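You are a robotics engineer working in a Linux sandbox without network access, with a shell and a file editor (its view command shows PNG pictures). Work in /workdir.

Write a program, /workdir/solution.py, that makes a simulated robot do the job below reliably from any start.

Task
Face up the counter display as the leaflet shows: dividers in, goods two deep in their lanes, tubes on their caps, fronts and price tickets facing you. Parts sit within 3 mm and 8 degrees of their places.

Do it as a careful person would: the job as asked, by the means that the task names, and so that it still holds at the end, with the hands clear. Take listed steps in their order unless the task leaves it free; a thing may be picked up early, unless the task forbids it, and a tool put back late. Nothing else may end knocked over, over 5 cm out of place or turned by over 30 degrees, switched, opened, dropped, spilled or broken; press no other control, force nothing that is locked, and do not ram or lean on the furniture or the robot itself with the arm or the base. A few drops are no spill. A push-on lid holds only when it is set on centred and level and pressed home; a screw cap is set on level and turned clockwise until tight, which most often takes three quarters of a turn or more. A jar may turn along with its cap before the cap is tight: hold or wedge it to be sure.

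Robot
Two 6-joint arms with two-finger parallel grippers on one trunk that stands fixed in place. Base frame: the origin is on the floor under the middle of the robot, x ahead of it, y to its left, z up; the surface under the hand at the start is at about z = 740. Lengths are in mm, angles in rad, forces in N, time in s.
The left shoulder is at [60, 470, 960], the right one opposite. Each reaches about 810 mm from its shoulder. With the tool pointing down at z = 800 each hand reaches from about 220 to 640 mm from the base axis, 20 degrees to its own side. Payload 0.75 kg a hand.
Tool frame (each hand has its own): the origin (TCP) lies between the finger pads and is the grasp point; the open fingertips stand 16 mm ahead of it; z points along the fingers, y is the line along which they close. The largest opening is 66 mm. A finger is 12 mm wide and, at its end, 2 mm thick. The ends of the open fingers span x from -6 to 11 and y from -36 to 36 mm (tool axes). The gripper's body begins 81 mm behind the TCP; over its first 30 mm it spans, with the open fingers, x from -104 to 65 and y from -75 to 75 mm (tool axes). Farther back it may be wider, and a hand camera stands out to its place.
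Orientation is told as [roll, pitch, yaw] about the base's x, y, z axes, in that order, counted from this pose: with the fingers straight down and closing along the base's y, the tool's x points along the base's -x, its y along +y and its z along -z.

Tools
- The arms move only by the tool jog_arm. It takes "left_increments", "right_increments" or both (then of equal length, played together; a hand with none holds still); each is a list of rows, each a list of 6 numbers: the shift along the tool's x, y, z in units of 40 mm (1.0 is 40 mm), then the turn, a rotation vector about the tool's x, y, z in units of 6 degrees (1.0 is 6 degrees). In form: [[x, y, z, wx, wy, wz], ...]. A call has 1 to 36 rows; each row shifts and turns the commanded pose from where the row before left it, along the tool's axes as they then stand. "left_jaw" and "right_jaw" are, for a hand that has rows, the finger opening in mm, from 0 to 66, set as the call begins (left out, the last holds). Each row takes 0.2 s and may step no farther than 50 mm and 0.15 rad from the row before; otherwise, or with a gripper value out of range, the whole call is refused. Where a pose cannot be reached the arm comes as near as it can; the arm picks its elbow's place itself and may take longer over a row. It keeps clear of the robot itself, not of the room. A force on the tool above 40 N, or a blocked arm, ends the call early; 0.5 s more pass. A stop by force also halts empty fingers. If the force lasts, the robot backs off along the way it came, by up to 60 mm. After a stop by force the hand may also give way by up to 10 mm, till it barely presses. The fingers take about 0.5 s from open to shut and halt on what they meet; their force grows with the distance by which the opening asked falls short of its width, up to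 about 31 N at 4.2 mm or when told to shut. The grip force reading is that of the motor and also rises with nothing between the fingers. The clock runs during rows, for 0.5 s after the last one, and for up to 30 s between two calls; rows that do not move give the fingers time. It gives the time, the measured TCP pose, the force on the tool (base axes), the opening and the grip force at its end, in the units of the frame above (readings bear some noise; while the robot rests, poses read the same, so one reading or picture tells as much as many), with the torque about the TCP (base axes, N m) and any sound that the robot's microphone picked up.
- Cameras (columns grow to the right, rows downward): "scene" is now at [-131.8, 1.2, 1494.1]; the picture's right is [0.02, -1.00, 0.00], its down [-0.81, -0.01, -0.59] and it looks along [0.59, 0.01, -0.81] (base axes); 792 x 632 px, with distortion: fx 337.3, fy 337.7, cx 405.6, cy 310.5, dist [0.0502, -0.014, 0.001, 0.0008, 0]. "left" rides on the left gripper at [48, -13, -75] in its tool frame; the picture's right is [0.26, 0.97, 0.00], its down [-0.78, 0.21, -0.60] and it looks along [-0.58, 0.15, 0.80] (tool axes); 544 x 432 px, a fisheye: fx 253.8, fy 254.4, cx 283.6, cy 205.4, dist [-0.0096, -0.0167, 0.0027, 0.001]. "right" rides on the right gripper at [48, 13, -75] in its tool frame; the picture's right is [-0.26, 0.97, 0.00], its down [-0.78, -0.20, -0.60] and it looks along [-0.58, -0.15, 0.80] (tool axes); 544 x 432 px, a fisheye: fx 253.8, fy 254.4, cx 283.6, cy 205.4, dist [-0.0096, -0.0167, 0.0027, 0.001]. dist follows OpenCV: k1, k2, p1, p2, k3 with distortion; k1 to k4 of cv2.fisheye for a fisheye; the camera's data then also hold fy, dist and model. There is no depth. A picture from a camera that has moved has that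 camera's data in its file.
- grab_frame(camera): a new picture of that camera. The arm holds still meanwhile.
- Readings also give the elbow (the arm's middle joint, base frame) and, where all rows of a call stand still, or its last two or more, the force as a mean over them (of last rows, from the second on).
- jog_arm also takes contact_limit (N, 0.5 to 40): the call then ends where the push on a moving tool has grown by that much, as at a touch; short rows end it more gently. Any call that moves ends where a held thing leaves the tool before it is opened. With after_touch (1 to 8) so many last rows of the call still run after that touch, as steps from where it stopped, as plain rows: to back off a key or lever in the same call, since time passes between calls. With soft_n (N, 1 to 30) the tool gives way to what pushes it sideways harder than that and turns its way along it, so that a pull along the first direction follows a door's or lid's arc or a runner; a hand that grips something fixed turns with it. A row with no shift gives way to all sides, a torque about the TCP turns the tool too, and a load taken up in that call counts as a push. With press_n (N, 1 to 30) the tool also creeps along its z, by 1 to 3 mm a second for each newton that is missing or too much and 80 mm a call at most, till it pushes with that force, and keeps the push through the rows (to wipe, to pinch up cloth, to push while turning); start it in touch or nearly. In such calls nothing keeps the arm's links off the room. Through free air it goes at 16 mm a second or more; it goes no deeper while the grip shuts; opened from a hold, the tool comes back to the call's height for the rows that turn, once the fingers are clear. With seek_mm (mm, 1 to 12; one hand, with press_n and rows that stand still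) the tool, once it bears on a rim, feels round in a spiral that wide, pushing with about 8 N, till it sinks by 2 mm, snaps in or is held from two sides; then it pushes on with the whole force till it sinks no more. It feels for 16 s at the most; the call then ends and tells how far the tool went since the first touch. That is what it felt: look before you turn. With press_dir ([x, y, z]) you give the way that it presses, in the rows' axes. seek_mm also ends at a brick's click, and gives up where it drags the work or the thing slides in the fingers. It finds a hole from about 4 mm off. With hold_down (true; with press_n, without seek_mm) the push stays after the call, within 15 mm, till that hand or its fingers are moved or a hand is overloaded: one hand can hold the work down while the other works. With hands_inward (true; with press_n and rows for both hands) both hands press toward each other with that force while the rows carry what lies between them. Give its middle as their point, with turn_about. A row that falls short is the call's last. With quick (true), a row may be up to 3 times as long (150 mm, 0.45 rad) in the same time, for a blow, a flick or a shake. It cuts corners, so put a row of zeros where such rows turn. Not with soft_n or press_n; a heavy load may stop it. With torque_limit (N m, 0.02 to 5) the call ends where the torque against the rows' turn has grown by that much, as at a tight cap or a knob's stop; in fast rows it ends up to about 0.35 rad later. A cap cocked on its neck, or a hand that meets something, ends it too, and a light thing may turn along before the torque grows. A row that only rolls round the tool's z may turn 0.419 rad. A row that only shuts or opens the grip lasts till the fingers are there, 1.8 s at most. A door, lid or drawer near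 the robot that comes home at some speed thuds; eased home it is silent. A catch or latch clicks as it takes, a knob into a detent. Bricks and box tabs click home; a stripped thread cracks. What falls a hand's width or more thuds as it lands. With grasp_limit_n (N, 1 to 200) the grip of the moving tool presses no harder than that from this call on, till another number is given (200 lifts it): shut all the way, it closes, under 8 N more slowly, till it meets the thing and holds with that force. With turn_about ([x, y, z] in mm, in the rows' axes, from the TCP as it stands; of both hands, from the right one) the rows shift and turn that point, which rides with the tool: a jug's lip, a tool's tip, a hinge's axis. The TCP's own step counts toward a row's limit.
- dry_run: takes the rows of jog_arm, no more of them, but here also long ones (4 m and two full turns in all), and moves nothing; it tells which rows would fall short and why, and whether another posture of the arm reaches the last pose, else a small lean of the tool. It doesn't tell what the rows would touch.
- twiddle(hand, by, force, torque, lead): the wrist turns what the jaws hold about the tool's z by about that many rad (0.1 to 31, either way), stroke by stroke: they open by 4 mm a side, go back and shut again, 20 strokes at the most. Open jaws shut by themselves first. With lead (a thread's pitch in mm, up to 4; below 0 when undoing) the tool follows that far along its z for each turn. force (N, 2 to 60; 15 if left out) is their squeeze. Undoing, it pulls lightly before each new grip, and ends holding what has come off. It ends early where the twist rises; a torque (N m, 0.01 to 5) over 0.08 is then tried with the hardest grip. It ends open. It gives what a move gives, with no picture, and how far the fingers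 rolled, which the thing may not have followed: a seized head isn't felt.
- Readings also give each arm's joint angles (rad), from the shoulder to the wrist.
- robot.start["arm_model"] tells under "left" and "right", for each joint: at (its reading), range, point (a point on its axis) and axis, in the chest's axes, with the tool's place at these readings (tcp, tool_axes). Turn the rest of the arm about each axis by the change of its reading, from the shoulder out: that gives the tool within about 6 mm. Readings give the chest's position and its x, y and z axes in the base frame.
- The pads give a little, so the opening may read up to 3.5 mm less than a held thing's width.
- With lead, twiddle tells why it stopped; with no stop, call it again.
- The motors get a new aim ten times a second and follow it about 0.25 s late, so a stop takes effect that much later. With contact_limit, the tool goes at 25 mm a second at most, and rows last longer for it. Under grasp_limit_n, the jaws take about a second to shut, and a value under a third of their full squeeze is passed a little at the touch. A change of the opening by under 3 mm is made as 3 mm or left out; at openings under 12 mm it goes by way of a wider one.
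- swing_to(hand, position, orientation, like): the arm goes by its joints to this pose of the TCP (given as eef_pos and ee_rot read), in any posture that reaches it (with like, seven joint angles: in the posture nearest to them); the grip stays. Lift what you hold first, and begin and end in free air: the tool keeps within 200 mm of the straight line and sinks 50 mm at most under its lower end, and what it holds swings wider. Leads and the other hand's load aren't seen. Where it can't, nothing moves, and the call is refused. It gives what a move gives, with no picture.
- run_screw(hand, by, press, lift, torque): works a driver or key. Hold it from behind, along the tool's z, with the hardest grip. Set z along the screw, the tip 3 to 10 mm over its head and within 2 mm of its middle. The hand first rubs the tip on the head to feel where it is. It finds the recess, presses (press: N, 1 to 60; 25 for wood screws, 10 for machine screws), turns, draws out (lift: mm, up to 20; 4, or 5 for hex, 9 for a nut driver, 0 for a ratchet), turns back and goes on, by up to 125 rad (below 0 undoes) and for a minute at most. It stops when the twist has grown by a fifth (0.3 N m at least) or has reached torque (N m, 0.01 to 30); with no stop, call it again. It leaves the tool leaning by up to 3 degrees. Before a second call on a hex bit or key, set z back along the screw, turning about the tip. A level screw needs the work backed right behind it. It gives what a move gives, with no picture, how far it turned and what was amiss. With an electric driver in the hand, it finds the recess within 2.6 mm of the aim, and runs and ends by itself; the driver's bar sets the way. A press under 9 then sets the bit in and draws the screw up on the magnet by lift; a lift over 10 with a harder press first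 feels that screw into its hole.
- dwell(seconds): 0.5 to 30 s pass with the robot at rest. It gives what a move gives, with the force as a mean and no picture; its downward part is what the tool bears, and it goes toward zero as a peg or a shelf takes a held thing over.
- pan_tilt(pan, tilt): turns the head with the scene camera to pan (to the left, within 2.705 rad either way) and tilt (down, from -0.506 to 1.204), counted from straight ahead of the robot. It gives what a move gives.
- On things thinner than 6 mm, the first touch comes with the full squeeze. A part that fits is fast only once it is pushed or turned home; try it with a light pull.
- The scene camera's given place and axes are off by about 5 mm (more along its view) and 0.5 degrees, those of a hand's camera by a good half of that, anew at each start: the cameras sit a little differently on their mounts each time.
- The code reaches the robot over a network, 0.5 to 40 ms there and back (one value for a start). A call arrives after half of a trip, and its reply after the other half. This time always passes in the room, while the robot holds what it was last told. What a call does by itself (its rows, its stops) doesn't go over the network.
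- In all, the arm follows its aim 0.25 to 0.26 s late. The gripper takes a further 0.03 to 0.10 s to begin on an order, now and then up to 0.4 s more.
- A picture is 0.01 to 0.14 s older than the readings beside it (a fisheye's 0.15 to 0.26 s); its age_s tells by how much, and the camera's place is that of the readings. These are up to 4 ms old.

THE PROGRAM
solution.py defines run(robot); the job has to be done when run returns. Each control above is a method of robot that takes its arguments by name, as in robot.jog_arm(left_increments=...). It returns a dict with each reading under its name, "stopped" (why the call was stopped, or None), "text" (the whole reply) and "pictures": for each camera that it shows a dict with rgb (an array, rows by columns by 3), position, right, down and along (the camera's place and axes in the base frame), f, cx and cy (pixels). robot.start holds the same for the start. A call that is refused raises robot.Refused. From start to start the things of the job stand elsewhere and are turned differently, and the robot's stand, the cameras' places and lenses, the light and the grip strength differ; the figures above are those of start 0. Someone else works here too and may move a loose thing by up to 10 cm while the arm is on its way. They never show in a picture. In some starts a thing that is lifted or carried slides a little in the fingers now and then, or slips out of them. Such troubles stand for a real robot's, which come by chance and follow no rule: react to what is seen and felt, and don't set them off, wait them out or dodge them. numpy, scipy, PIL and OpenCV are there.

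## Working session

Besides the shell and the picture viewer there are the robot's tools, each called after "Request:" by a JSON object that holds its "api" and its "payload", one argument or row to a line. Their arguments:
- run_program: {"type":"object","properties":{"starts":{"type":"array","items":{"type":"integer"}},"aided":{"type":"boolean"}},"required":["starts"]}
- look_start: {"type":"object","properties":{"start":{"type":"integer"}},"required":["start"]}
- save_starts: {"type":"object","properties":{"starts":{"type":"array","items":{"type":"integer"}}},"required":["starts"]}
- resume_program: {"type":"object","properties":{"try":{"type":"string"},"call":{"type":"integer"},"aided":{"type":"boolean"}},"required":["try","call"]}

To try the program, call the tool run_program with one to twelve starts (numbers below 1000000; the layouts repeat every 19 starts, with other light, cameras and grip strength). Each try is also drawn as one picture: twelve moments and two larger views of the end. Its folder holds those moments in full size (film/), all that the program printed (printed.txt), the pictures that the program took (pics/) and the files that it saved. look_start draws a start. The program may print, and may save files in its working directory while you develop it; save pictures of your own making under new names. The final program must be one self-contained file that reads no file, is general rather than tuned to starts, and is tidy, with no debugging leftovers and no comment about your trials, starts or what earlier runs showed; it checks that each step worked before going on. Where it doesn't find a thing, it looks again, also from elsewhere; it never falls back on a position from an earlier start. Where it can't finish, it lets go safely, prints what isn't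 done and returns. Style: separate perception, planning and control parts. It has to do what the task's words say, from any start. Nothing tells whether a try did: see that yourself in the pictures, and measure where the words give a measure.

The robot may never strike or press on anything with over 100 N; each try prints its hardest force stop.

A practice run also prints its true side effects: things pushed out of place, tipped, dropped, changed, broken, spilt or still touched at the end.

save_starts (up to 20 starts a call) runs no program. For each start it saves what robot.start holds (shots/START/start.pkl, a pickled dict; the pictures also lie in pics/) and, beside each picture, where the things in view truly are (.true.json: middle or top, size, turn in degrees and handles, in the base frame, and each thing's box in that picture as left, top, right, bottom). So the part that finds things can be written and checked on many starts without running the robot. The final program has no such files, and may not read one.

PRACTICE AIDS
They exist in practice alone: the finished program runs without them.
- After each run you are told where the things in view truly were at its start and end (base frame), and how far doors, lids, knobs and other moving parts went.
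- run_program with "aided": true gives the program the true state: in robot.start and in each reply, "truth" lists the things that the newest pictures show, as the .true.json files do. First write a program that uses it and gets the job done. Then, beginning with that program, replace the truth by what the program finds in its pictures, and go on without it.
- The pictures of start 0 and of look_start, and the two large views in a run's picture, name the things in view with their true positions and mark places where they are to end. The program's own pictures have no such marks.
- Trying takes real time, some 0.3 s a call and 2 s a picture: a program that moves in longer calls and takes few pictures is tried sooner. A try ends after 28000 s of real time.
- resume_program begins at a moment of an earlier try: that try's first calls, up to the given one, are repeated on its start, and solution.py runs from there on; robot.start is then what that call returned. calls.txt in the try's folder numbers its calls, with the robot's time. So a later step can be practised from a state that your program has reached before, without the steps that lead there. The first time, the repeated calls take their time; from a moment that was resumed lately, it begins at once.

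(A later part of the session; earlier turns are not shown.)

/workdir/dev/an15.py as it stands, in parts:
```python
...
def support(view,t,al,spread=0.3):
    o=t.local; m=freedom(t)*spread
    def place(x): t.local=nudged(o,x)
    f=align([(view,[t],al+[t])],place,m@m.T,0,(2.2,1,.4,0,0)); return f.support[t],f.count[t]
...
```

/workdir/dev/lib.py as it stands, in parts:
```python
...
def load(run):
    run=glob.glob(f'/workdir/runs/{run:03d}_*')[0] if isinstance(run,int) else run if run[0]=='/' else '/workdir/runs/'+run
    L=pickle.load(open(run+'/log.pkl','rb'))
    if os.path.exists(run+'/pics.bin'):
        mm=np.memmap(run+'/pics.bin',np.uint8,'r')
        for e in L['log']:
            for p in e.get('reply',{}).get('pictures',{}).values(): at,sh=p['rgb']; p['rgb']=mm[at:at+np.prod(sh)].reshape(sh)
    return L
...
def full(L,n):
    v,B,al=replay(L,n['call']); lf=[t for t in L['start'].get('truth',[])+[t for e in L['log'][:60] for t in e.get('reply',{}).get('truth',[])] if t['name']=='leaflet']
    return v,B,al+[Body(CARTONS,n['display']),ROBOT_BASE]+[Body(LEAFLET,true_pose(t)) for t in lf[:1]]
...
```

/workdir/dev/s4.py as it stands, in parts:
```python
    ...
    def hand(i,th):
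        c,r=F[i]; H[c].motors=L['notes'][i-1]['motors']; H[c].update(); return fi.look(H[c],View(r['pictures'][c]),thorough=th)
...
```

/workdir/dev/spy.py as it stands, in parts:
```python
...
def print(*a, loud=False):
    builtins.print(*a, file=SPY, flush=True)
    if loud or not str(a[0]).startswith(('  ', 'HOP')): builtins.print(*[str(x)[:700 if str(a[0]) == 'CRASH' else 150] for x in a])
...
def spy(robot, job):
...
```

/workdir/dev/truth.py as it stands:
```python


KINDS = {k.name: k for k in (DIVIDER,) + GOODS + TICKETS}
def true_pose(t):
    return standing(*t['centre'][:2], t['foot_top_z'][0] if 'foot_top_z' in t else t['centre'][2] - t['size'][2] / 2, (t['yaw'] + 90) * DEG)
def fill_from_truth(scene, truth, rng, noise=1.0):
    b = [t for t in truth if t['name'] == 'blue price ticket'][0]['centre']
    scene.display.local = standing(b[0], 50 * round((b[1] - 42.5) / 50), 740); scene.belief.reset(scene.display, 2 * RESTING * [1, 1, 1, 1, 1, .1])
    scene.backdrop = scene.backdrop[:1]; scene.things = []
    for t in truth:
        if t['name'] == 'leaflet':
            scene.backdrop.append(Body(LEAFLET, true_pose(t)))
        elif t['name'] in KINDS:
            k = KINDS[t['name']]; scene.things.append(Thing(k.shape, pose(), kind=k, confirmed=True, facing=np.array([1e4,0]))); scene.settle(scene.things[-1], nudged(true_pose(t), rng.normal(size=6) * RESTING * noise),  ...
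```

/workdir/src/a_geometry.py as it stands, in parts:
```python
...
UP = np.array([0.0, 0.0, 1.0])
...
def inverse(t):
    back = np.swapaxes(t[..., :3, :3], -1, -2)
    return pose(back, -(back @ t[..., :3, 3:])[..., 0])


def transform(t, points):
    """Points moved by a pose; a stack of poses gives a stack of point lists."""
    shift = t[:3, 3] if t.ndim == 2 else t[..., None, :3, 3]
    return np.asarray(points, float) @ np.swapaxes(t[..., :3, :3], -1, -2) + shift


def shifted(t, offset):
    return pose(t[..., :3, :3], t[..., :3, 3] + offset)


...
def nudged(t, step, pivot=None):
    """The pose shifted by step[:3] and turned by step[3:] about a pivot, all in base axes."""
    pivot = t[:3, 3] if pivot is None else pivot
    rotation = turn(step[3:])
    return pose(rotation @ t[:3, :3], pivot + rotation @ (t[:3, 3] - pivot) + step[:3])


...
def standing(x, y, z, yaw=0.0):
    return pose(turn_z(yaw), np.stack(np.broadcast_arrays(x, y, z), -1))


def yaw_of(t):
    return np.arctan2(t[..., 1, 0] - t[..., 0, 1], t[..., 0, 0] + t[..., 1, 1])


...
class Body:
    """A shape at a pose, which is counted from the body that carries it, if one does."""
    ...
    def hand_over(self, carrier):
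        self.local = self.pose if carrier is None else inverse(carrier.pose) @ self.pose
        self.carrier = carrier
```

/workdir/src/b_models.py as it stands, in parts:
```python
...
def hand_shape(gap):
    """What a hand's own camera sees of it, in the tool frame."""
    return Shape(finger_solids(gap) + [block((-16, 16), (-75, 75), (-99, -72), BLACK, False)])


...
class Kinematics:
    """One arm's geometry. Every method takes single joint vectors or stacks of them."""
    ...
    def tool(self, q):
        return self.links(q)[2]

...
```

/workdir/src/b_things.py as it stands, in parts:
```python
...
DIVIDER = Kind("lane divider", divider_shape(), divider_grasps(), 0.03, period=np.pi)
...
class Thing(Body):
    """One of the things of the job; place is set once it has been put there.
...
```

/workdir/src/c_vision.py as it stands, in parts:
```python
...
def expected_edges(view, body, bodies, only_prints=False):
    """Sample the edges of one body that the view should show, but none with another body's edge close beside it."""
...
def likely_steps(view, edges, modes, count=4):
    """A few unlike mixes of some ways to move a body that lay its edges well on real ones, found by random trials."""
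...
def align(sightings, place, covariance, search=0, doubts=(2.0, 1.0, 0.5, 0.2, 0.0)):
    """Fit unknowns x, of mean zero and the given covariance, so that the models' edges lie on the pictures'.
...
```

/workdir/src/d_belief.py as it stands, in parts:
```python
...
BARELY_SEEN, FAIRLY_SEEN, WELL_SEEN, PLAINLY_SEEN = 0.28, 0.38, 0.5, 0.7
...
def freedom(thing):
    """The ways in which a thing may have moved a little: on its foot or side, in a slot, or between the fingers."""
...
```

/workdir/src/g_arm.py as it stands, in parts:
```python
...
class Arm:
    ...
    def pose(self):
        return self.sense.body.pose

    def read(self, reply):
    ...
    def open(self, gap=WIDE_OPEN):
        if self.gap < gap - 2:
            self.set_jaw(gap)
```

View /workdir/v/a.png

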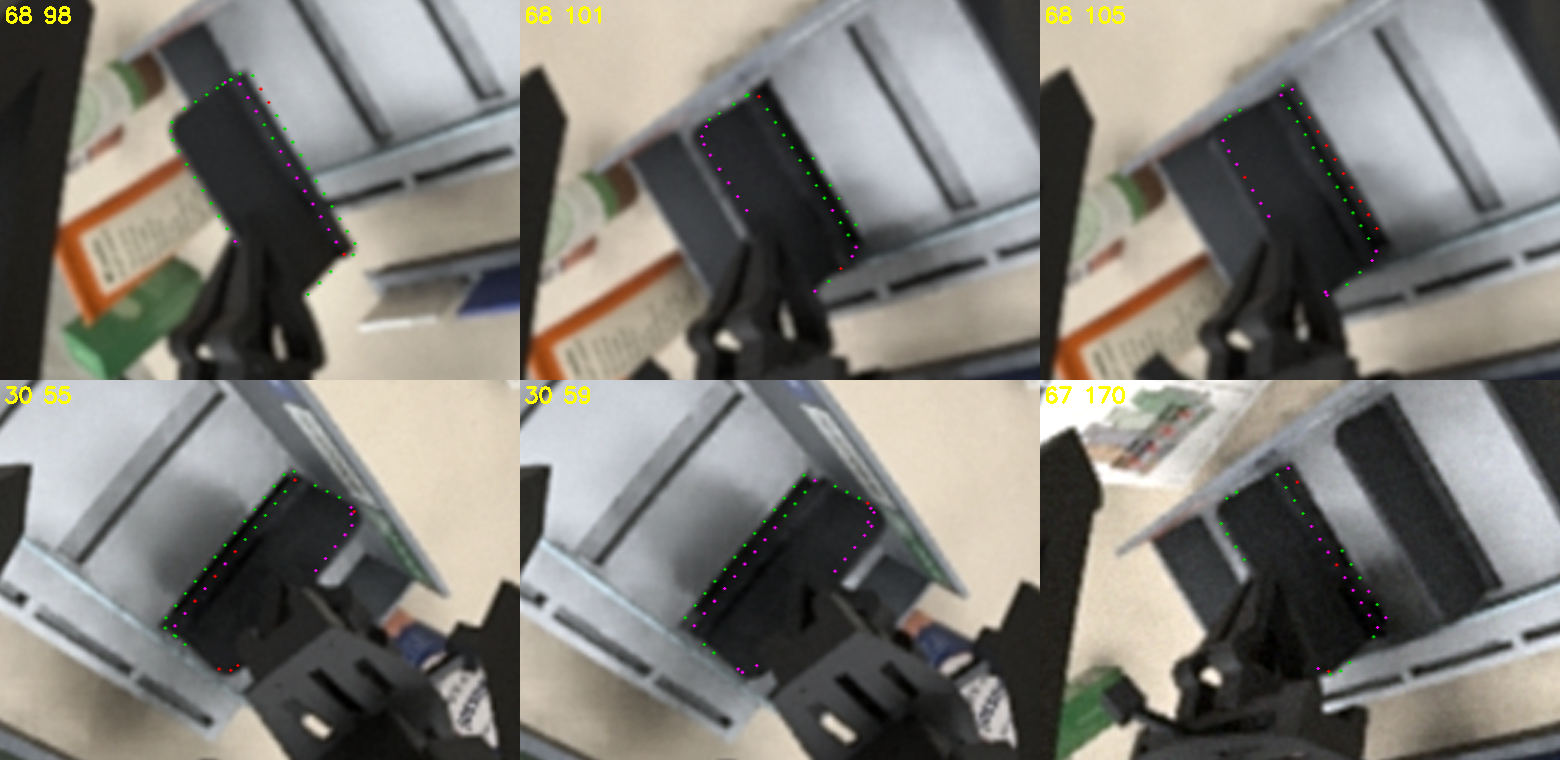

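```bash
cd /workdir && cat > dev/t10.py <<'EOF'
# collect watcher looks at carried things, with the pose corrected by truth
import sys,re; exec(open('/workdir/dev/lib.py').read())
cases=[]
for f in sorted(glob.glob('/workdir/runs/02[147]*/spy.txt')):
    run=f.split('/')[-2]
    if not os.path.exists(f[:-7]+'log.pkl'): continue
    for b in open(f).read().split('HOP #')[1:]:
        m=re.match(r'\d+ t=\d+ (.*?) +\[.*\) ([lr]) h',b)
        if not m or 'ticket' in m[1]: continue
        for k,r in enumerate(re.findall(r'#(\d+) ([lr]) d [^\n]*?\[[^\]]*\*\D+(\d+)[^\]]*\] err (\S+) (\S+) (\S+) yaw[^\n]* at (\S+) (\S+) (\S+) in hand',b)):
            if r[1]!=m[2]: cases.append(dict(run=run,call=int(r[0]),name=m[1],holder={'l':'left','r':'right'}[m[2]],support=int(r[2]),err=np.array(r[3:6],float),at=np.array(r[6:],float)))
pickle.dump(cases,open('/workdir/dev/t10.pkl','wb'))
import collections
print(len(cases),collections.Counter((c['name'],c['at'][2]>70) for c in cases))
for name in sorted({c['name'] for c in cases}):
  for hi in (True,False):
    s=[c['support'] for c in cases if c['name']==name and np.abs(c['err']).max()<3 and (c['at'][2]>70)==hi]; print(name,hi,np.percentile(s,[2,10,50,90]))
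EOF
export OMP_NUM_THREADS=1; python dev/t10.py; sed -n '/^class Body/,/^class [A-Z][a-z]*[^y]:/p' src/*.py | head -50
```

```text
1310 Counter({('lane divider', np.False_): 232, ('navy tube', np.False_): 220, ('white tube', np.False_): 193, ('orange tube', np.False_): 175, ('green serum box', np.False_): 138, ('lane divider', np.True_): 77, ('navy tube', np.True_): 76, ('white tube', np.True_): 73, ('orange tube', np.True_): 63, ('green serum box', np.True_): 63})
green serum box True [60.72 71.   82.   91.  ]
green serum box False [47. 54. 65. 77.]
lane divider True [44.  50.4 64.  71.6]
lane divider False [24.34 29.   48.   89.  ]
navy tube True [63.76 72.2  82.   92.8 ]
navy tube False [60.22 66.   77.   85.9 ]
orange tube True [65.76 75.2  89.5  95.9 ]
orange tube False [65. 73. 85. 91.]
white tube True [64. 69. 79. 87.]
white tube False [44.9 58.8 71.5 83. ]
class Body:
    """A shape at a pose, which is counted from the body that carries it, if one does."""
    shape: Shape
    local: np.ndarray
    carrier: "Body" = None

    @property
    def pose(self):
        return self.local if self.carrier is None else self.carrier.pose @ self.local

    @property
    def centre(self):
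        return transform(self.pose, self.shape.centre)

    def nudge(self, step):
        self.local = nudged(self.local, step)

    def hand_over(self, carrier):
        self.local = self.pose if carrier is None else inverse(carrier.pose) @ self.pose
        self.carrier = carrier


# ======================================================================
# Models: the robot
# ======================================================================

TABLE_Z = 740.0
IMAGE_CIRCLE = 274
WALL_COLOUR = np.array([150.0, 152.0, 148.0])
TABLE_COLOUR = (205, 195, 178)
BLACK = (62, 62, 60)
WIDE_OPEN = 66.0
SIDES = {"left": -1.0, "right": 1.0}


def finger_solids(gap):
    tip = [(7.9, 0, 16), (-1.8, 0, 16), (7.9, 1.9, 16), (-1.8, 1.9, 16),
           (19.6, 5.5, -39.5), (19.7, 23.9, -39.5), (-26.9, 6.6, -57), (-26.9, 24, -57)]
    knuckle = [(x, y, z) for y in (6.5, 27) for x, z in
               [(19, -37), (27, -41), (31, -49), (30, -56), (24, -62), (-22, -60), (-22, -52)]]
    carriage = corners((-22.5, 22), (7, 27), (-73, -57))
    return [Solid((np.array(points) + [0, gap / 2, 0]) * [1, side, 1], BLACK, points is tip)
            for side in (1, -1) for points in (tip, knuckle, carriage)]


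@lru_cache(None)
def hand_shape(gap):
    """What a hand's own camera sees of it, in the tool frame."""
    return Shape(finger_solids(gap) + [block((-16, 16), (-75, 75), (-99, -72), BLACK, False)])
```

```bash
cd /workdir && cat > dev/t11.py <<'EOF'
import sys,re; exec(open('/workdir/dev/lib.py').read())
cases=pickle.load(open('/workdir/dev/t10.pkl','rb')); part=int(sys.argv[1]); out=[]; L=None; cur=None
rng=np.random.default_rng(0)
sel=[c for c in cases if rng.uniform()<(0.45 if 'div' in c['name'] else 0.13) or np.abs(c['err']).max()>4]
for c in sel[part::2]:
    if c['run']!=cur: cur=c['run']; L=load(cur)
    n=[n for n in L['notes'] if n['kind']=='pic' and n['call']==c['call']][0]
    v,B,al=full(L,n); D=B[0]; kind=KINDS[c['name']]
    b=min([b for b in B if b.shape is kind.shape],key=lambda b:np.linalg.norm((inverse(D.pose)@b.pose)[:3,3]-c['at']))
    q,g=n['arms'][c['holder']]; hand=Body(hand_shape(round(g)),Kinematics(c['holder']).tool(q))
    true=shifted(b.pose,-c['err']*(np.abs(c['err']).max()>2.5)); around=[a for a in al if a is not b]
    if np.abs(c['err']).max()>4 and kind is DIVIDER: true=standing(0,0,0,yaw_of(true)); true[:3,3]=b.centre-c['err']-kind.shape.centre
    for up in (0,rng.uniform(7,13),rng.uniform(15,30)):
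        thing=Thing(kind.shape,shifted(true,up*UP),kind=kind); thing.hand_over(hand); bodies=around+[thing]; modes=freedom(thing); start=thing.local
        def fit_from(origin,k,doubts=(2.0,1.0,0.5,0.2,0.0)):
            def place(x): thing.local=nudged(origin,x)
            f=align([(v,[thing],bodies)],place,k*k*modes@modes.T,0,doubts)
            return f.support[thing],f.count[thing],np.linalg.norm(thing.centre-transform(true,kind.shape.centre)),np.linalg.norm(thing.local[:3,3]-start[:3,3])
        if len(expected_edges(v,thing,bodies).points)<20: continue
        first=fit_from(start,1.6,(2.2,1,.4,0,0)); origin=thing.local if first[0]>=FAIRLY_SEEN else start
        cand=[('zero',)+fit_from(origin,2)]
        for name,o in (('near',origin),('far',shifted(origin,-20*hand.pose[2,:3]))):
            thing.local=o
            for step in list(likely_steps(v,expected_edges(v,thing,bodies),12*modes*[1,0,1,0,1,0])): cand.append((name,)+fit_from(nudged(o,step),2))
        out.append(dict(c,up=up,first=first,cand=cand))
    pickle.dump(out,open('/workdir/dev/t11_%d.pkl'%part,'wb'))
print(len(out),len(sel))
EOF
export OMP_NUM_THREADS=1 OPENBLAS_NUM_THREADS=1; (timeout 1500 python dev/t11.py 0 > /tmp/t11_0.txt 2>&1 &) ; (timeout 1500 python dev/t11.py 1 > /tmp/t11_1.txt 2>&1 &); sleep 420; cat /tmp/t11_*.txt; python -c "
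import pickle
print([len(pickle.load(open('/workdir/dev/t11_%d.pkl'%p,'rb'))) for p in (0,1)])"
```

```text
414 276
414 276
[414, 414]
```

```bash
cd /workdir; wc -l src/*.py; diff -rq src old/src_027; ls dev | head -100
```

```text
   275 src/a_geometry.py
   141 src/b_models.py
   331 src/b_things.py
   278 src/c_vision.py
   114 src/c_watch.py
   254 src/d_belief.py
   198 src/d_finder.py
   101 src/e_paths.py
   371 src/f_plans.py
   210 src/g_arm.py
   137 src/h_rig.py
   253 src/i_carry.py
   117 src/j_job.py
  2780 total
an10.py
an11.py
an12.py
an13.py
an14.py
an15.py
an16.py
an17.py
an18.py
an19.py
an20.py
an21.py
an22.py
an23.py
an24.py
an25.py
an26.py
an27.py
an28.py
an29.py
an3.py
an30.py
an31.py
an32.py
an33.py
an34.py
an35.py
an36.py
an4.py
an5.py
an6.py
an7.py
an8.py
an9.py
ba.py
ba0.py
ba_b.py
ba_d.py
ba_f.py
ba_t.py
bx.sh
chk.py
cmds.py
cs.py
cs2.py
dba.py
e1.py
e10.py
e11.py
e12.py
e2.py
e3.py
e4.py
e5.py
e6.py
e7.py
e8.py
e9.py
e_.py
ed.py
err1.pkl
err1.py
err2.py
fake.py
hop.py
intr.py
lag.py
lag2.py
lf.py
lib.py
log.pkl
mdl.py
mem.py
plan.npy
plan2.npy
plate.py
post.py
q.py
rec.py
rect_hand.py
rs.py
s1.py
s2.pkl
s2.py
s3.pkl
s3.py
s4.py
spy.py
st1.py
st2.py
st3.py
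st4.py
st5.py
st6.py
sup.py
t1.py
t10.pkl
t10.py
t11.py
t11_0.pkl
```

```bash
cd /workdir; cat src/j_job.py
```

```text
# ======================================================================
# The job
# ======================================================================

STEPS = sorted({place.step for place in PLACES})
MOST_HOPS = 70
TOLERANCES = (1.6, 1.8, 2.1, 2.4, 2.7)


class Job:
    """The leaflet's steps, one after another.

    astray lists the things that have to be set into their places anew, and attempts each place as often as it was
    filled. drifts tells, by place, arm and width of the grip, how far goods ended from where they were aimed.
    """

    def __init__(self, robot):
        self.rig = Rig(robot)
        self.scene, self.planner = self.rig.scene, self.rig.planner
        self.astray, self.attempts, self.drifts, self.hops = [], [], defaultdict(list), 0

    def empty_places(self, step):
        return [place for place in PLACES if place.step <= step and all(thing.place is not place for thing in self.scene.things)]

    def open_jobs(self, step):
        """Pairs of a thing and a place, for the earliest step with empty places."""
        empty = self.empty_places(step)
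        return [(thing, place) for place in empty if place.step == empty[0].step for thing in self.scene.things
                if thing.kind is place.kind and thing.place is None and not (thing.missing or thing.has_fallen)]

    def next_hop(self, step):
        for thing in self.scene.things:
            hop = thing.has_fallen and self.planner.stand_up(thing)
            if hop:
                return hop
        while self.astray:
            thing = self.astray[0]
            hop = thing.place and self.planner.next_hop([(thing, thing.place)])
            if not hop or hop.thing is thing:
                self.astray.pop(0)
            if hop:
                return hop
        jobs = self.open_jobs(step)
        return self.planner.next_hop(jobs) if jobs else None

    def judge(self, thing, tolerance):
        """Mark a placed thing that sits badly, unless it has been set there many times."""
        if (thing.place and thing not in self.astray and self.attempts.count(thing.place) <= len(TOLERANCES)
                and not self.scene.sits_well(thing, tolerance)):
            self.astray.append(thing)

    def carry_out(self, hop):
        """Make a hop, allowing for how goods drifted when set there like that before, and judge how the thing sits."""
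        thing, drifts = hop.thing, self.drifts[hop.place, hop.source.arm, round(hop.grasp.width)]
        drift = sum(drifts, np.zeros(3)) / (len(drifts) + 0.7)
        self.hops += 1
        try:
            Carry(self.rig, hop, drift).run()
        except Trouble as trouble:
            print(f"Trying anew, for {trouble}.")
        if thing.has_fallen:
            self.planner.shunned.append(hop.target)
        if thing.place:
            self.judge(thing, TOLERANCES[min(self.attempts.count(thing.place), len(TOLERANCES) - 1)])
            self.attempts.append(thing.place)
            if thing.kind in GOODS and thing.place is hop.place:
                drifts.append(np.clip(self.scene.offset(thing)[:3, 3] + drift, -3, 3) * [1, 1, 0])

    def fill(self, step):
        """Carry things until the places of a step are filled, or no way is found."""
        while self.hops < MOST_HOPS:
            self.rig.find_all()
            hop = self.next_hop(step)
            if hop is None:
                break
            self.carry_out(hop)

    def check(self, step):
        """Look at the display from two sides; tells whether all that belongs there by now sits well."""
        placed = [thing for thing in self.scene.things if thing.place]
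        middle = transform(self.scene.display.pose, (140, 0, 60))
        looks = [self.rig.inspect(middle, 300, azimuth) for azimuth in (-0.7, 0.7)]
        for thing in placed:
            if max((seen[thing] for seen in looks if thing in seen), default=1) < BARELY_SEEN and thing.place.step == step:
                thing.place, thing.confirmed, thing.looks = None, False, 0
            self.judge(thing, TOLERANCES[-1])
        return not self.astray and not self.empty_places(step)

    def work(self):
        self.rig.survey()
        for step in STEPS:
            for _ in range(3):
                self.fill(step)
                if self.check(step):
                    break
                for thing in self.scene.things:
                    thing.looks = 0
            if self.empty_places(step):
                return

    def report(self):
        faults = [f"{place.name} has no {place.kind.name}" for place in self.empty_places(STEPS[-1])]
        faults += [f"the {thing.kind.name} in {thing.place.name} is out of line"
                   for thing in self.scene.things if thing.place and not self.scene.sits_well(thing)]
        print("Not done: " + "; ".join(faults) + "." if faults else "The display is faced up.")


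def run(robot):
    job = Job(robot)
    for part in (job.work, job.rig.park):
        try:
            part()
        except Trouble as trouble:
            print(f"Giving up, for {trouble}.")
    job.report()
```

```bash
cd /workdir; cat src/d_finder.py
```

```text
# ======================================================================
# Perception: finding things
# ======================================================================

CLEAR_LEAD, PRINT_LEAD = 3000.0, 400.0
CLOSE_RANGE, LOOKS_AROUND = 480.0, 4
BARE_TABLE = Body(Shape([block((200, 1000), (-1000, 1000), (700, TABLE_Z), TABLE_COLOUR)]), pose())


def spot_grid(xs, ys, step):
    return corners(np.arange(xs[0], xs[1] + 1, step), np.arange(ys[0], ys[1] + 1, step), (0,))


def facing_share(view, thing):
    """How squarely a camera looks at a thing's front or back: 1 from straight ahead, 0 from edge-on."""
    return abs(unit(transform(inverse(thing.pose), view.pose[:3, 3]) - thing.shape.centre)[0])


def print_lead(thing):
    """By how much their prints speak for the way round that goods are believed to be."""
    return thing.facing[0] - thing.facing[1:].max() if thing.kind in GOODS else np.inf


def is_sure(thing):
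    """Whether a thing has been seen from close by, and no other way of turning it fits the pictures nearly as well."""
    if thing.missing or not thing.confirmed or print_lead(thing) < PRINT_LEAD:
        return False
    if thing.votes is None:
        return True
    count = len(thing.votes)
    rivals = np.abs(wrap(np.arange(count) - np.argmax(thing.votes), count)) > 2
    return thing.votes.max() - thing.votes[rivals].max() > CLEAR_LEAD


def is_doubtful(thing):
    """Whether looks from all sides have not borne out a find, so that the thing may well be elsewhere."""
    return thing.is_loose and not thing.confirmed and thing.looks >= LOOKS_AROUND


def bears_out(search, kind, at, rival=0.0):
    """Whether a thing found by its colours has room at that pose, and its edges show there, clearly better than a rival's."""
    body = Thing(kind.shape, at, kind=kind)

    def place(x):
        body.local = nudged(at, x)
    fit = align([(search.view, [body], search.bodies + [body])], place, (4 * freedom(body) * [1, 1, 1, 1, 1, 2]) ** 2)
    return fit.support[body] >= max(FAIRLY_SEEN, rival + 0.15) and kind.cloud.clearance(body.pose[None], search.bodies, 5)[0] > -5


class Finder:
    """Finds the display and the things in pictures, and notices when a thing is no longer where it was."""

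    def __init__(self, scene):
        self.scene = scene

    def find_display(self, sense, view):
        """Look for the display, and the leaflet behind it, in a picture of the whole table."""
        scene = self.scene
        balance(view, [Body(TABLE, standing(380, 0, TABLE_Z))])
        spots = spot_grid((260, 520), (-460, 460), 20) + TABLE_Z * UP
        found = Search(view).against([BARE_TABLE]).locate(DISPLAY, spots, pose(turn_z(np.linspace(-0.3, 0.3, 7))), 20)
        scene.settle(scene.display, found.pose, 15)
        if found.quality < 2 or scene.observe(sense, view).get(scene.display, 0) < 0.6:
            return False
        spots = transform(scene.display.pose, spot_grid((340, 560), (-260, 260), 20))
        found = Search(view).against(scene.present()).locate(LEAFLET, spots, pose(turn_z(np.linspace(-0.45, 0.45, 15))), 20)
        leaflet = Body(LEAFLET, found.pose)

        def place(x):
            leaflet.local = nudged(found.pose, x)
        align([(view, [leaflet], scene.present() + [leaflet])], place, np.diag((12 * RESTING * [1, 1, 1, 1, 1, 0.3]) ** 2))
        leaflet.hand_over(scene.display)
        scene.backdrop.append(leaflet)
        return True

    def look(self, sense, view, others=(), suspect=None, only=False, thorough=False):
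        """Learn from a picture. Loose things that fit it badly are checked on; if thorough, all that are not sure.

        The suspect may have shifted more than usual; with only, no other thing is checked on.
        """
        scene, search = self.scene, Search(view)
        seen = scene.observe(sense, view, others)
        before = [(thing.local, thing.missing) for thing in scene.things]
        for thing in [suspect] if only else sorted(scene.things, key=lambda thing: thing.missing):
            around, support = scene.present(but=[thing]) + [sense.body, *others], seen.get(thing)
            if thing is suspect and seen.get(thing, 1) < PLAINLY_SEEN:
                support = self.refit(view, thing, around, support)
            if thing.is_loose and (seen.get(thing, 1) < WELL_SEEN and support < WELL_SEEN or thorough and not is_sure(thing)):
                self.check(search.against(around), thing, support)
            elif thing is suspect and thing in seen and thing.place is thing.carrier is None and support < BARELY_SEEN:
                thing.missing, thing.looks = True, 0
            if thing.missing and (thorough or thing in seen) or thorough and is_doubtful(thing):
                self.seek(search.against(around), thing)
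        if any(thing.local is not local or thing.missing != missing for thing, (local, missing) in zip(scene.things, before)):
            seen = scene.observe(sense, view, others)
        for thing in scene.things:
            if view.fisheye and seen.get(thing, 0) >= FAIRLY_SEEN and np.linalg.norm(thing.centre - view.pose[:3, 3]) < CLOSE_RANGE:
                thing.confirmed |= seen[thing] >= WELL_SEEN
                thing.was_seen |= thing.confirmed
                if thing.carrier is None and print_lead(thing) < 6 * PRINT_LEAD:
                    self.face(view, thing, scene.present() + [sense.body, *others])
        return seen

    def refit(self, view, thing, around, support):
        """Fit a thing anew, up to a centimetre off; it is believed there if that clearly betters its support, which is given.

        A ticket seen edge-on would fit in many ways.
        """
        if thing.kind in TICKETS and facing_share(view, thing) < 0.5:
            return support
        origin, modes, bodies, fits = thing.local, freedom(thing), around + [thing], []
        slides = 12 * modes * ([1, 0, 1, 0, 1, 0] if thing.carrier else 1)
        for step in [np.zeros(6), *likely_steps(view, expected_edges(view, thing, bodies), slides)]:
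            def place(x):
                thing.local = nudged(nudged(origin, step), x)
            fit = align([(view, [thing], bodies)], place, 4 * modes @ modes.T)
            fits.append((fit.support[thing] * min(fit.count[thing] / 25, 1) - 0.12 * step.any(), thing.local))
        best, found = max(fits, key=lambda fit: fit[0])
        thing.local = origin
        if best < max(support + 0.06, FAIRLY_SEEN):
            return support
        self.scene.settle(thing, found, 2)
        return best

    @staticmethod
    def face(view, thing, bodies):
        """Weigh by its prints which way round a thing is, and believe it to be the likeliest way."""
        if facing_share(view, thing) < 0.3:
            return
        ways = thing.local @ thing.kind.twins[:len(thing.facing)]
        for index, way in enumerate(ways):
            thing.local = way
            thing.facing[index] += print_evidence(view, thing, bodies)
        best = np.argmax(thing.facing) if print_lead(thing) < -PRINT_LEAD / 2 else 0
        thing.local, thing.facing = ways[best], thing.facing[np.arange(len(ways)) ^ best]

    def adopt(self, thing, at, votes, spread=5.0):
        """Believe a thing to be where a search has found it, which a closer look has yet to confirm."""
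        thing.missing, thing.confirmed, thing.place, thing.looks = False, False, None, 0
        self.scene.settle(thing, at, spread)
        thing.votes, thing.facing = votes, np.zeros(len(thing.stance))

    def check(self, search, thing, support):
        """Weigh how a loose thing is turned and whether it was moved. support: how well its edges fit, if any show."""
        gain, shown, whole = search.score(thing.shape, thing.pose, 2500)
        if shown < 0.45 * whole or search.view.fisheye and np.linalg.norm(thing.centre - search.view.pose[:3, 3]) > 1.3 * CLOSE_RANGE:
            return
        span, looks = 24 if support is None or support < WELL_SEEN else 4, thing.looks
        found = search.locate(thing.shape, thing.spot + spot_grid((-span, span), (-span, span), 8), thing.stance, 8)
        moved = np.linalg.norm(transform(found.pose, thing.shape.centre) - thing.centre) > 10 or thing.turn_from(found.pose) > 0.4
        if (span > 4 and (moved or not thing.confirmed) and found.gains.max() > max(gain + CLEAR_LEAD, 0.5 * shown)
                and bears_out(search, thing.kind, found.pose, thing.confirmed * (support or 0))):
            self.adopt(thing, found.pose, found.gains.max(0))
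        elif gain < 0.5 * shown and (not thing.confirmed if support is None else support < BARELY_SEEN):
            thing.missing, looks = True, 0
        elif thing.votes is not None:
            thing.votes = thing.votes + found.gains.max(0)
            yaw = np.argmax(thing.votes)
            best = found.poses[np.argmax(found.gains[:, yaw]), yaw]
            if thing.turn_from(best) > 0.4:
                self.adopt(thing, best, thing.votes)
        thing.looks = looks

    def seek(self, search, thing):
        """Look for a missing or doubtful thing: a ticket in the rack, anything else all over the table.

        What has been seen and lost may have fallen over.
        """
        scene, shape, finds = self.scene, thing.shape, []
        if thing.kind in TICKETS:
            yaws = np.repeat([0, np.pi], len(RACK_Y))
            poses = scene.display.pose @ standing(0, np.tile(RACK_Y, 2), RACK_Z, yaws)
            gains, shown, whole = search.score(shape, poses, 2500)
            best = np.argmax(gains - CLEAR_LEAD * (yaws > 0))
            if gains[best] > 1.5 * shown[best] and shown[best] > 0.35 * whole[best]:
                self.adopt(thing, poses[best], None, 1)
            return
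        spots = spot_grid((TABLE_X[0] + 12, 420), (TABLE_Y[0] + 12, TABLE_Y[1] - 12), 10)
        spots = transform(scene.display.pose, spots[DISPLAY.hull.distance(spots + 10 * UP) > 6])
        if not thing.missing:
            spots = spots[np.linalg.norm(spots - thing.spot, axis=1) > 60]
        for ways in thing.kind.stances[:None if thing.was_seen else 1]:
            middle = transform(ways[0, 0], shape.centre)
            at, shown = search.lookup(spots[:, None] + np.c_[[0.3, 1.0, 1.4, 1.7]] * middle)
            likely = spots[(search.surprise[at] * shown).max(1) > 3]
            for _ in range(3):
                found = search.locate(shape, likely, ways, 10) if len(likely) else None
                if found is None or found.quality < 1.5:
                    break
                if found.share > (0.35 if thing.missing else 0.55) and bears_out(search, thing.kind, found.pose):
                    finds.append(found)
                    break
                likely = likely[np.linalg.norm((likely - transform(found.pose, shape.centre))[:, :2], axis=1) > 40]
        if finds:
            found = max(finds, key=lambda find: find.gains.max())
            self.adopt(thing, found.pose, found.gains.max(0))
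```

```bash
cd /workdir; cat dev/t11.py; cat src/i_carry.py
```

```text
import sys,re; exec(open('/workdir/dev/lib.py').read())
cases=pickle.load(open('/workdir/dev/t10.pkl','rb')); part=int(sys.argv[1]); out=[]; L=None; cur=None
rng=np.random.default_rng(0)
sel=[c for c in cases if rng.uniform()<(0.45 if 'div' in c['name'] else 0.13) or np.abs(c['err']).max()>4]
for c in sel[part::2]:
    if c['run']!=cur: cur=c['run']; L=load(cur)
    n=[n for n in L['notes'] if n['kind']=='pic' and n['call']==c['call']][0]
    v,B,al=full(L,n); D=B[0]; kind=KINDS[c['name']]
    b=min([b for b in B if b.shape is kind.shape],key=lambda b:np.linalg.norm((inverse(D.pose)@b.pose)[:3,3]-c['at']))
    q,g=n['arms'][c['holder']]; hand=Body(hand_shape(round(g)),Kinematics(c['holder']).tool(q))
    true=shifted(b.pose,-c['err']*(np.abs(c['err']).max()>2.5)); around=[a for a in al if a is not b]
    if np.abs(c['err']).max()>4 and kind is DIVIDER: true=standing(0,0,0,yaw_of(true)); true[:3,3]=b.centre-c['err']-kind.shape.centre
    for up in (0,rng.uniform(7,13),rng.uniform(15,30)):
        thing=Thing(kind.shape,shifted(true,up*UP),kind=kind); thing.hand_over(hand); bodies=around+[thing]; modes=freedom(thing); start=thing.local
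        def fit_from(origin,k,doubts=(2.0,1.0,0.5,0.2,0.0)):
            def place(x): thing.local=nudged(origin,x)
            f=align([(v,[thing],bodies)],place,k*k*modes@modes.T,0,doubts)
            return f.support[thing],f.count[thing],np.linalg.norm(thing.centre-transform(true,kind.shape.centre)),np.linalg.norm(thing.local[:3,3]-start[:3,3])
        if len(expected_edges(v,thing,bodies).points)<20: continue
        first=fit_from(start,1.6,(2.2,1,.4,0,0)); origin=thing.local if first[0]>=FAIRLY_SEEN else start
        cand=[('zero',)+fit_from(origin,2)]
        for name,o in (('near',origin),('far',shifted(origin,-20*hand.pose[2,:3]))):
            thing.local=o
            for step in list(likely_steps(v,expected_edges(v,thing,bodies),12*modes*[1,0,1,0,1,0])): cand.append((name,)+fit_from(nudged(o,step),2))
        out.append(dict(c,up=up,first=first,cand=cand))
    pickle.dump(out,open('/workdir/dev/t11_%d.pkl'%part,'wb'))
print(len(out),len(sel))


# ======================================================================
# Control: picking and placing
# ======================================================================

APPROACH, HOVER, FIRM = 12.0, 3.5, 3.0
MOST_SLIDE, MOST_LAG = 11.0, 20.0
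EMPTY_GAP = 1.0
PUSH_GAP, PUSH_HEIGHT = 16.0, 42.0
PUSH_TIP, PULL_TIP, MOST_LEAN = -3.0, -10.0, 1.7


class Carry:
    """One hop, carried out. Whatever happens, it ends with the hand empty and drawn back.

    visit is the end of the hop that is being worked on, goal is where the thing is to be let go, slack is the
    arm's strain in free air just above there, and watcher is the other hand's sense while that looks on.
    drift is how far goods are expected to end from where they are aimed at their place.
    """

    def __init__(self, rig, hop, drift):
        self.rig, self.scene, self.hop, self.drift = rig, rig.scene, hop, drift
        self.arm, self.thing = rig.arms[hop.source.arm.hand], hop.thing
        self.visit, self.goal, self.slack, self.watcher = hop.source, None, 0.0, None
        self.missing = [thing.missing for thing in self.scene.things]

    @property
    def holds(self):
        return self.thing.carrier is not None and self.arm.gap > EMPTY_GAP

    @property
    def foot(self):
        return self.thing.local[:3, 3]

    def run(self):
        source = self.hop.source
        way_back = replace(self.hop, place=self.thing.place, target=replace(source, pose=source.pose @ standing(0, 0, 0, source.twist)))
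        try:
            self.pick()
            self.deliver(self.hop)
        except Trouble as trouble:
            self.rig.planner.shunned.append(self.visit)
            if self.holds and not isinstance(trouble, (Slipped, Stalled)):
                with suppress(Trouble):
                    self.deliver(way_back)
            self.let_go()
            raise

    def deliver(self, hop):
        """Take the thing to a hop's target and put it down; the rest of the way is planned anew whenever it has slid."""
        for _ in range(3):
            onward, grip = self.rig.planner.onward(hop, self.arm.q), inverse(self.thing.local)
            if onward is None:
                self.visit = hop.target
                raise Trouble(f"there is nowhere to put the {self.thing.kind.name}")
            self.visit, gate = onward.target, onward.target.postures[GATE]
            if self.watcher is None or np.abs(gate - self.arm.q).max() > 0.2:
                self.watcher = None
                self.rig.go(self.arm, gate)
                self.watcher = self.rig.post_watcher(self.arm, self.thing, self.visit)
                self.look()
            if np.linalg.norm(difference(inverse(self.thing.local), grip) * np.repeat([1, 100], 3)) < 3:
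                break
        self.put(onward.place)

    def let_go(self):
        """Set down what the hand still holds right where it is, note where it may be, and draw back."""
        arm, thing = self.arm, self.thing
        with suppress(Trouble):
            self.slack = arm.strain()
            while self.holds and self.pressure() < 2 * FIRM and thing.spot[2] > self.scene.table.pose[2, 3] - 15:
                arm.slide(shifted(arm.pose, -12 * UP))
        if thing.carrier is not None:
            near = [visit.pose for visit in (self.hop.source, self.visit) if np.linalg.norm(visit.pose[:2, 3] - thing.pose[:2, 3]) < 30]
            ground = near[0][2, 3] if near else self.scene.table.pose[2, 3]
            self.scene.leave(thing, arm.sense, standing(*thing.pose[:2, 3], ground, yaw_of(thing.pose)), None)
            thing.confirmed = False
        if EMPTY_GAP < arm.gap < self.hop.grasp.gap - 3:
            with suppress(Trouble):
                arm.set_jaw(self.hop.grasp.gap)
        self.rig.withdraw(arm)

    def look(self):
        """Look with the hand's own camera, which sees too little of a held thing to find it anew, and with the watcher's."""
        thing = self.thing
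        self.rig.look(self.arm.sense, suspect=thing if self.watcher is thing.carrier is None else None)
        if self.watcher:
            if thing.carrier:
                self.scene.belief.loosen(thing, 0.7 * freedom(thing))
            self.rig.look(self.watcher, suspect=thing, only=True)

    def confirm(self):
        """Look whether the thing still stands where the hop begins, and nothing has come into the way or gone astray."""
        self.look()
        moved = difference(self.thing.pose, self.visit.pose)
        if self.thing.missing or np.linalg.norm(moved[:3]) > 8 or np.linalg.norm(moved[3:]) > 0.17:
            raise Trouble(f"the {self.thing.kind.name} has moved")
        if any(thing.missing and not missing for thing, missing in zip(self.scene.things, self.missing)):
            raise Trouble("something has been moved")
        line = self.arm.model.line(self.arm.q, self.grasp_pose())
        if line is None or self.rig.mover(self.arm, but=[self.thing]).clearance(line).min() < 1:
            raise Trouble(f"something is in the way to the {self.thing.kind.name}")

    def grasp_pose(self, back=0.0):
        return self.thing.pose @ standing(0, 0, 0, self.hop.source.twist) @ self.hop.grasp.pose @ pose(None, (0, 0, -back))

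    def pick(self):
        arm, thing, grasp, source = self.arm, self.thing, self.hop.grasp, self.hop.source
        gap = WIDE_OPEN if source.twist else grasp.gap
        if arm.gap > gap + 2:
            arm.set_jaw(gap)
        self.rig.go(arm, source.postures[OUTSIDE])
        arm.open(gap)
        self.rig.look(self.rig.head)
        self.confirm()
        arm.slide(self.grasp_pose(36))
        self.confirm()
        arm.trim(self.grasp_pose(36), TCP, 2.0, tries=3)
        arm.slide(self.grasp_pose())
        arm.trim(self.grasp_pose(), TCP, 1.3, tries=3)
        arm.set_jaw(0)
        if arm.gap < EMPTY_GAP or abs(arm.gap - grasp.width) > 5:
            thing.place, thing.confirmed, thing.looks = None, False, 0
            arm.set_jaw(gap)
            raise Trouble(f"the fingers did not close on the {thing.kind.name}")
        self.scene.take(thing, arm.sense, grasp, source.twist)
        above, gate = stations(arm.pose, source.lift)[[ABOVE, GATE]]
        arm.slide(above)
        if arm.pose[2, 3] < above[2, 3] - MOST_LAG:
            arm.aim = None
            raise Stalled(f"the {thing.kind.name} does not come off the ground")
        arm.slide(gate)

    def holding_pose(self, up, back=0.0):
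        """The tool's pose at which the thing, as it sits in the fingers, is so high over its goal and so far behind it."""
        return shifted(self.goal.pose, up * UP + back * self.goal.pose[:3, 0]) @ inverse(self.thing.local)

    def height(self):
        return self.thing.pose[2, 3] - self.goal.pose[2, 3]

    def most_height(self):
        """How high the corner of the thing's foot is that is farthest over its goal."""
        points = self.thing.shape.points
        points = points[points[:, 2] < 0.1]
        return (transform(self.thing.pose, points) - transform(self.goal.pose, points))[:, 2].max()

    def pressure(self):
        """By how many mm the arm's aim lies below what the thing rests on."""
        return self.arm.strain() - self.slack

    def descend(self, up):
        """Bring the thing to a height over its goal, if the hand has room for that."""
        arm = self.arm
        line = arm.model.line(arm.q, self.holding_pose(up))
        if line is None or replace(self.rig.mover(arm), load=None).clearance(line[-1])[0] < 0:
            raise Trouble(f"the {self.thing.kind.name} has slid too far in the fingers")
        arm.slide(self.holding_pose(up), step=4)

    def touch_down(self):
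        """Lower the thing with the shoulder until it rests on something."""
        for _ in range(5):
            self.arm.lower(max(self.height(), 1) + FIRM + 1, self.foot)
            if self.pressure() > FIRM:
                return
        raise Trouble(f"the {self.thing.kind.name} meets no ground")

    def hover(self, up):
        """Hold the thing just over a height above its goal, so that the shoulder alone can lower it there."""
        arm = self.arm
        for _ in range(4):
            if self.pressure() > FIRM and self.height() < up + HOVER + 2:
                arm.lower(self.height() - up - HOVER - self.pressure(), self.foot)
            arm.trim(self.holding_pose(up), self.foot, 0.7, HOVER)
            self.look()
            if np.linalg.norm(arm.miss(self.holding_pose(up), self.foot, HOVER)[0]) < 1:
                break

    def set_down(self, exactly):
        """Stand the thing on its goal. With no one watching, the first touch tells how far it has slid in the fingers."""
        arm, thing = self.arm, self.thing
        self.descend(HOVER)
        if not (exactly and self.watcher):
            self.touch_down()
            thing.local = inverse(arm.pose) @ shifted(thing.pose, -min(self.height(), MOST_SLIDE) * UP)
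        for _ in range(3 * exactly):
            self.hover(0)
            self.touch_down()
            if np.linalg.norm(thing.pose[:2, 3] - self.goal.pose[:2, 3]) < 1.2:
                break
        if exactly and self.height() > MOST_SLIDE / 2:
            raise Trouble(f"the {thing.kind.name} comes to rest too high")

    def insert(self, depth):
        """Lower the thing so deep into a groove or slot, with both its ends."""
        arm, thing = self.arm, self.thing
        for _ in range(5):
            self.descend(depth + HOVER)
            self.hover(depth)
            arm.lower(self.height() - depth + 3, self.foot)
            arm.slide(self.goal.pose @ pose(None, -2.5 * UP) @ inverse(thing.local), step=2.5)
            self.look()
            if self.most_height() < depth * (0.5 if self.watcher else 0.7):
                return
            arm.lower(self.height() - depth - HOVER - max(self.pressure(), 0) - 3, self.foot)
        raise Trouble(f"the {thing.kind.name} does not go in")

    def put(self, place):
        arm, thing, visit = self.arm, self.thing, self.visit
        self.goal = Body(thing.shape, visit.pose @ pose(None, -self.drift * bool(place)))
        self.goal.hand_over(self.scene.display)
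        depth, setback = sunk_depth(self.goal.local[:3, 3]), place.setback if place else 0.0
        try:
            arm.slide(self.holding_pose(visit.lift, setback), self.holding_pose(depth + APPROACH, setback))
            self.slack = arm.strain()
            self.look()
            if depth:
                self.insert(depth)
            else:
                self.set_down(place is not None)
        except Trouble as trouble:
            if self.holds and not isinstance(trouble, Slipped):
                arm.slide(*stations(arm.pose, visit.lift - max(self.height(), 0))[[ABOVE, GATE]])
            raise
        rest = self.goal.pose if depth else shifted(self.goal.pose, (thing.pose - self.goal.pose)[:3, 3] * [1, 1, 0])
        self.scene.leave(thing, arm.sense, rest, place)
        if place and thing.kind in TICKETS:
            arm.set_jaw(PUSH_GAP)
            self.straighten()
        else:
            arm.set_jaw(self.hop.grasp.gap)
        for _ in range(2):
            arm.slide(arm.pose @ pose(None, (0, 0, -STANDOFF / 2)))
            self.look()

    def straighten(self):
        """Push a leaning ticket upright with the near fingertip, so that it drops into its slot; the far one can pull it back."""
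        arm, thing, way = self.arm, self.thing, 1
        for extra in (0.0, 0.7, 1.4, 2.1):
            seat = self.scene.where(thing.place)
            tip = np.array([(PUSH_TIP if way > 0 else PULL_TIP) + way * extra, 0, PUSH_HEIGHT])
            tools = seat @ pose(turn_y(-PUSH_LEANS), tip) @ pose(None, (PUSH_GAP / 2, 0, -TICKET_PINCH_Z)) @ self.hop.grasp.pose
            tool = self.rig.mover(arm, but=[thing]).roomiest(arm.q, tools)
            if tool is None:
                raise Trouble(f"the {thing.kind.name} cannot be pushed upright")
            arm.slide(shifted(tool, -2.5 * way * seat[:3, 0]), step=3)
            arm.trim(tool, transform(inverse(tool) @ seat, tip), 1.2, tries=4)
            self.scene.settle(thing, seat, 2)
            self.look()
            lean, _, height = transform(self.scene.offset(thing), thing.shape.centre) - thing.shape.centre
            if abs(lean) < MOST_LEAN and height < 2.5:
                break
            way = -1 if lean > MOST_LEAN else 1
```

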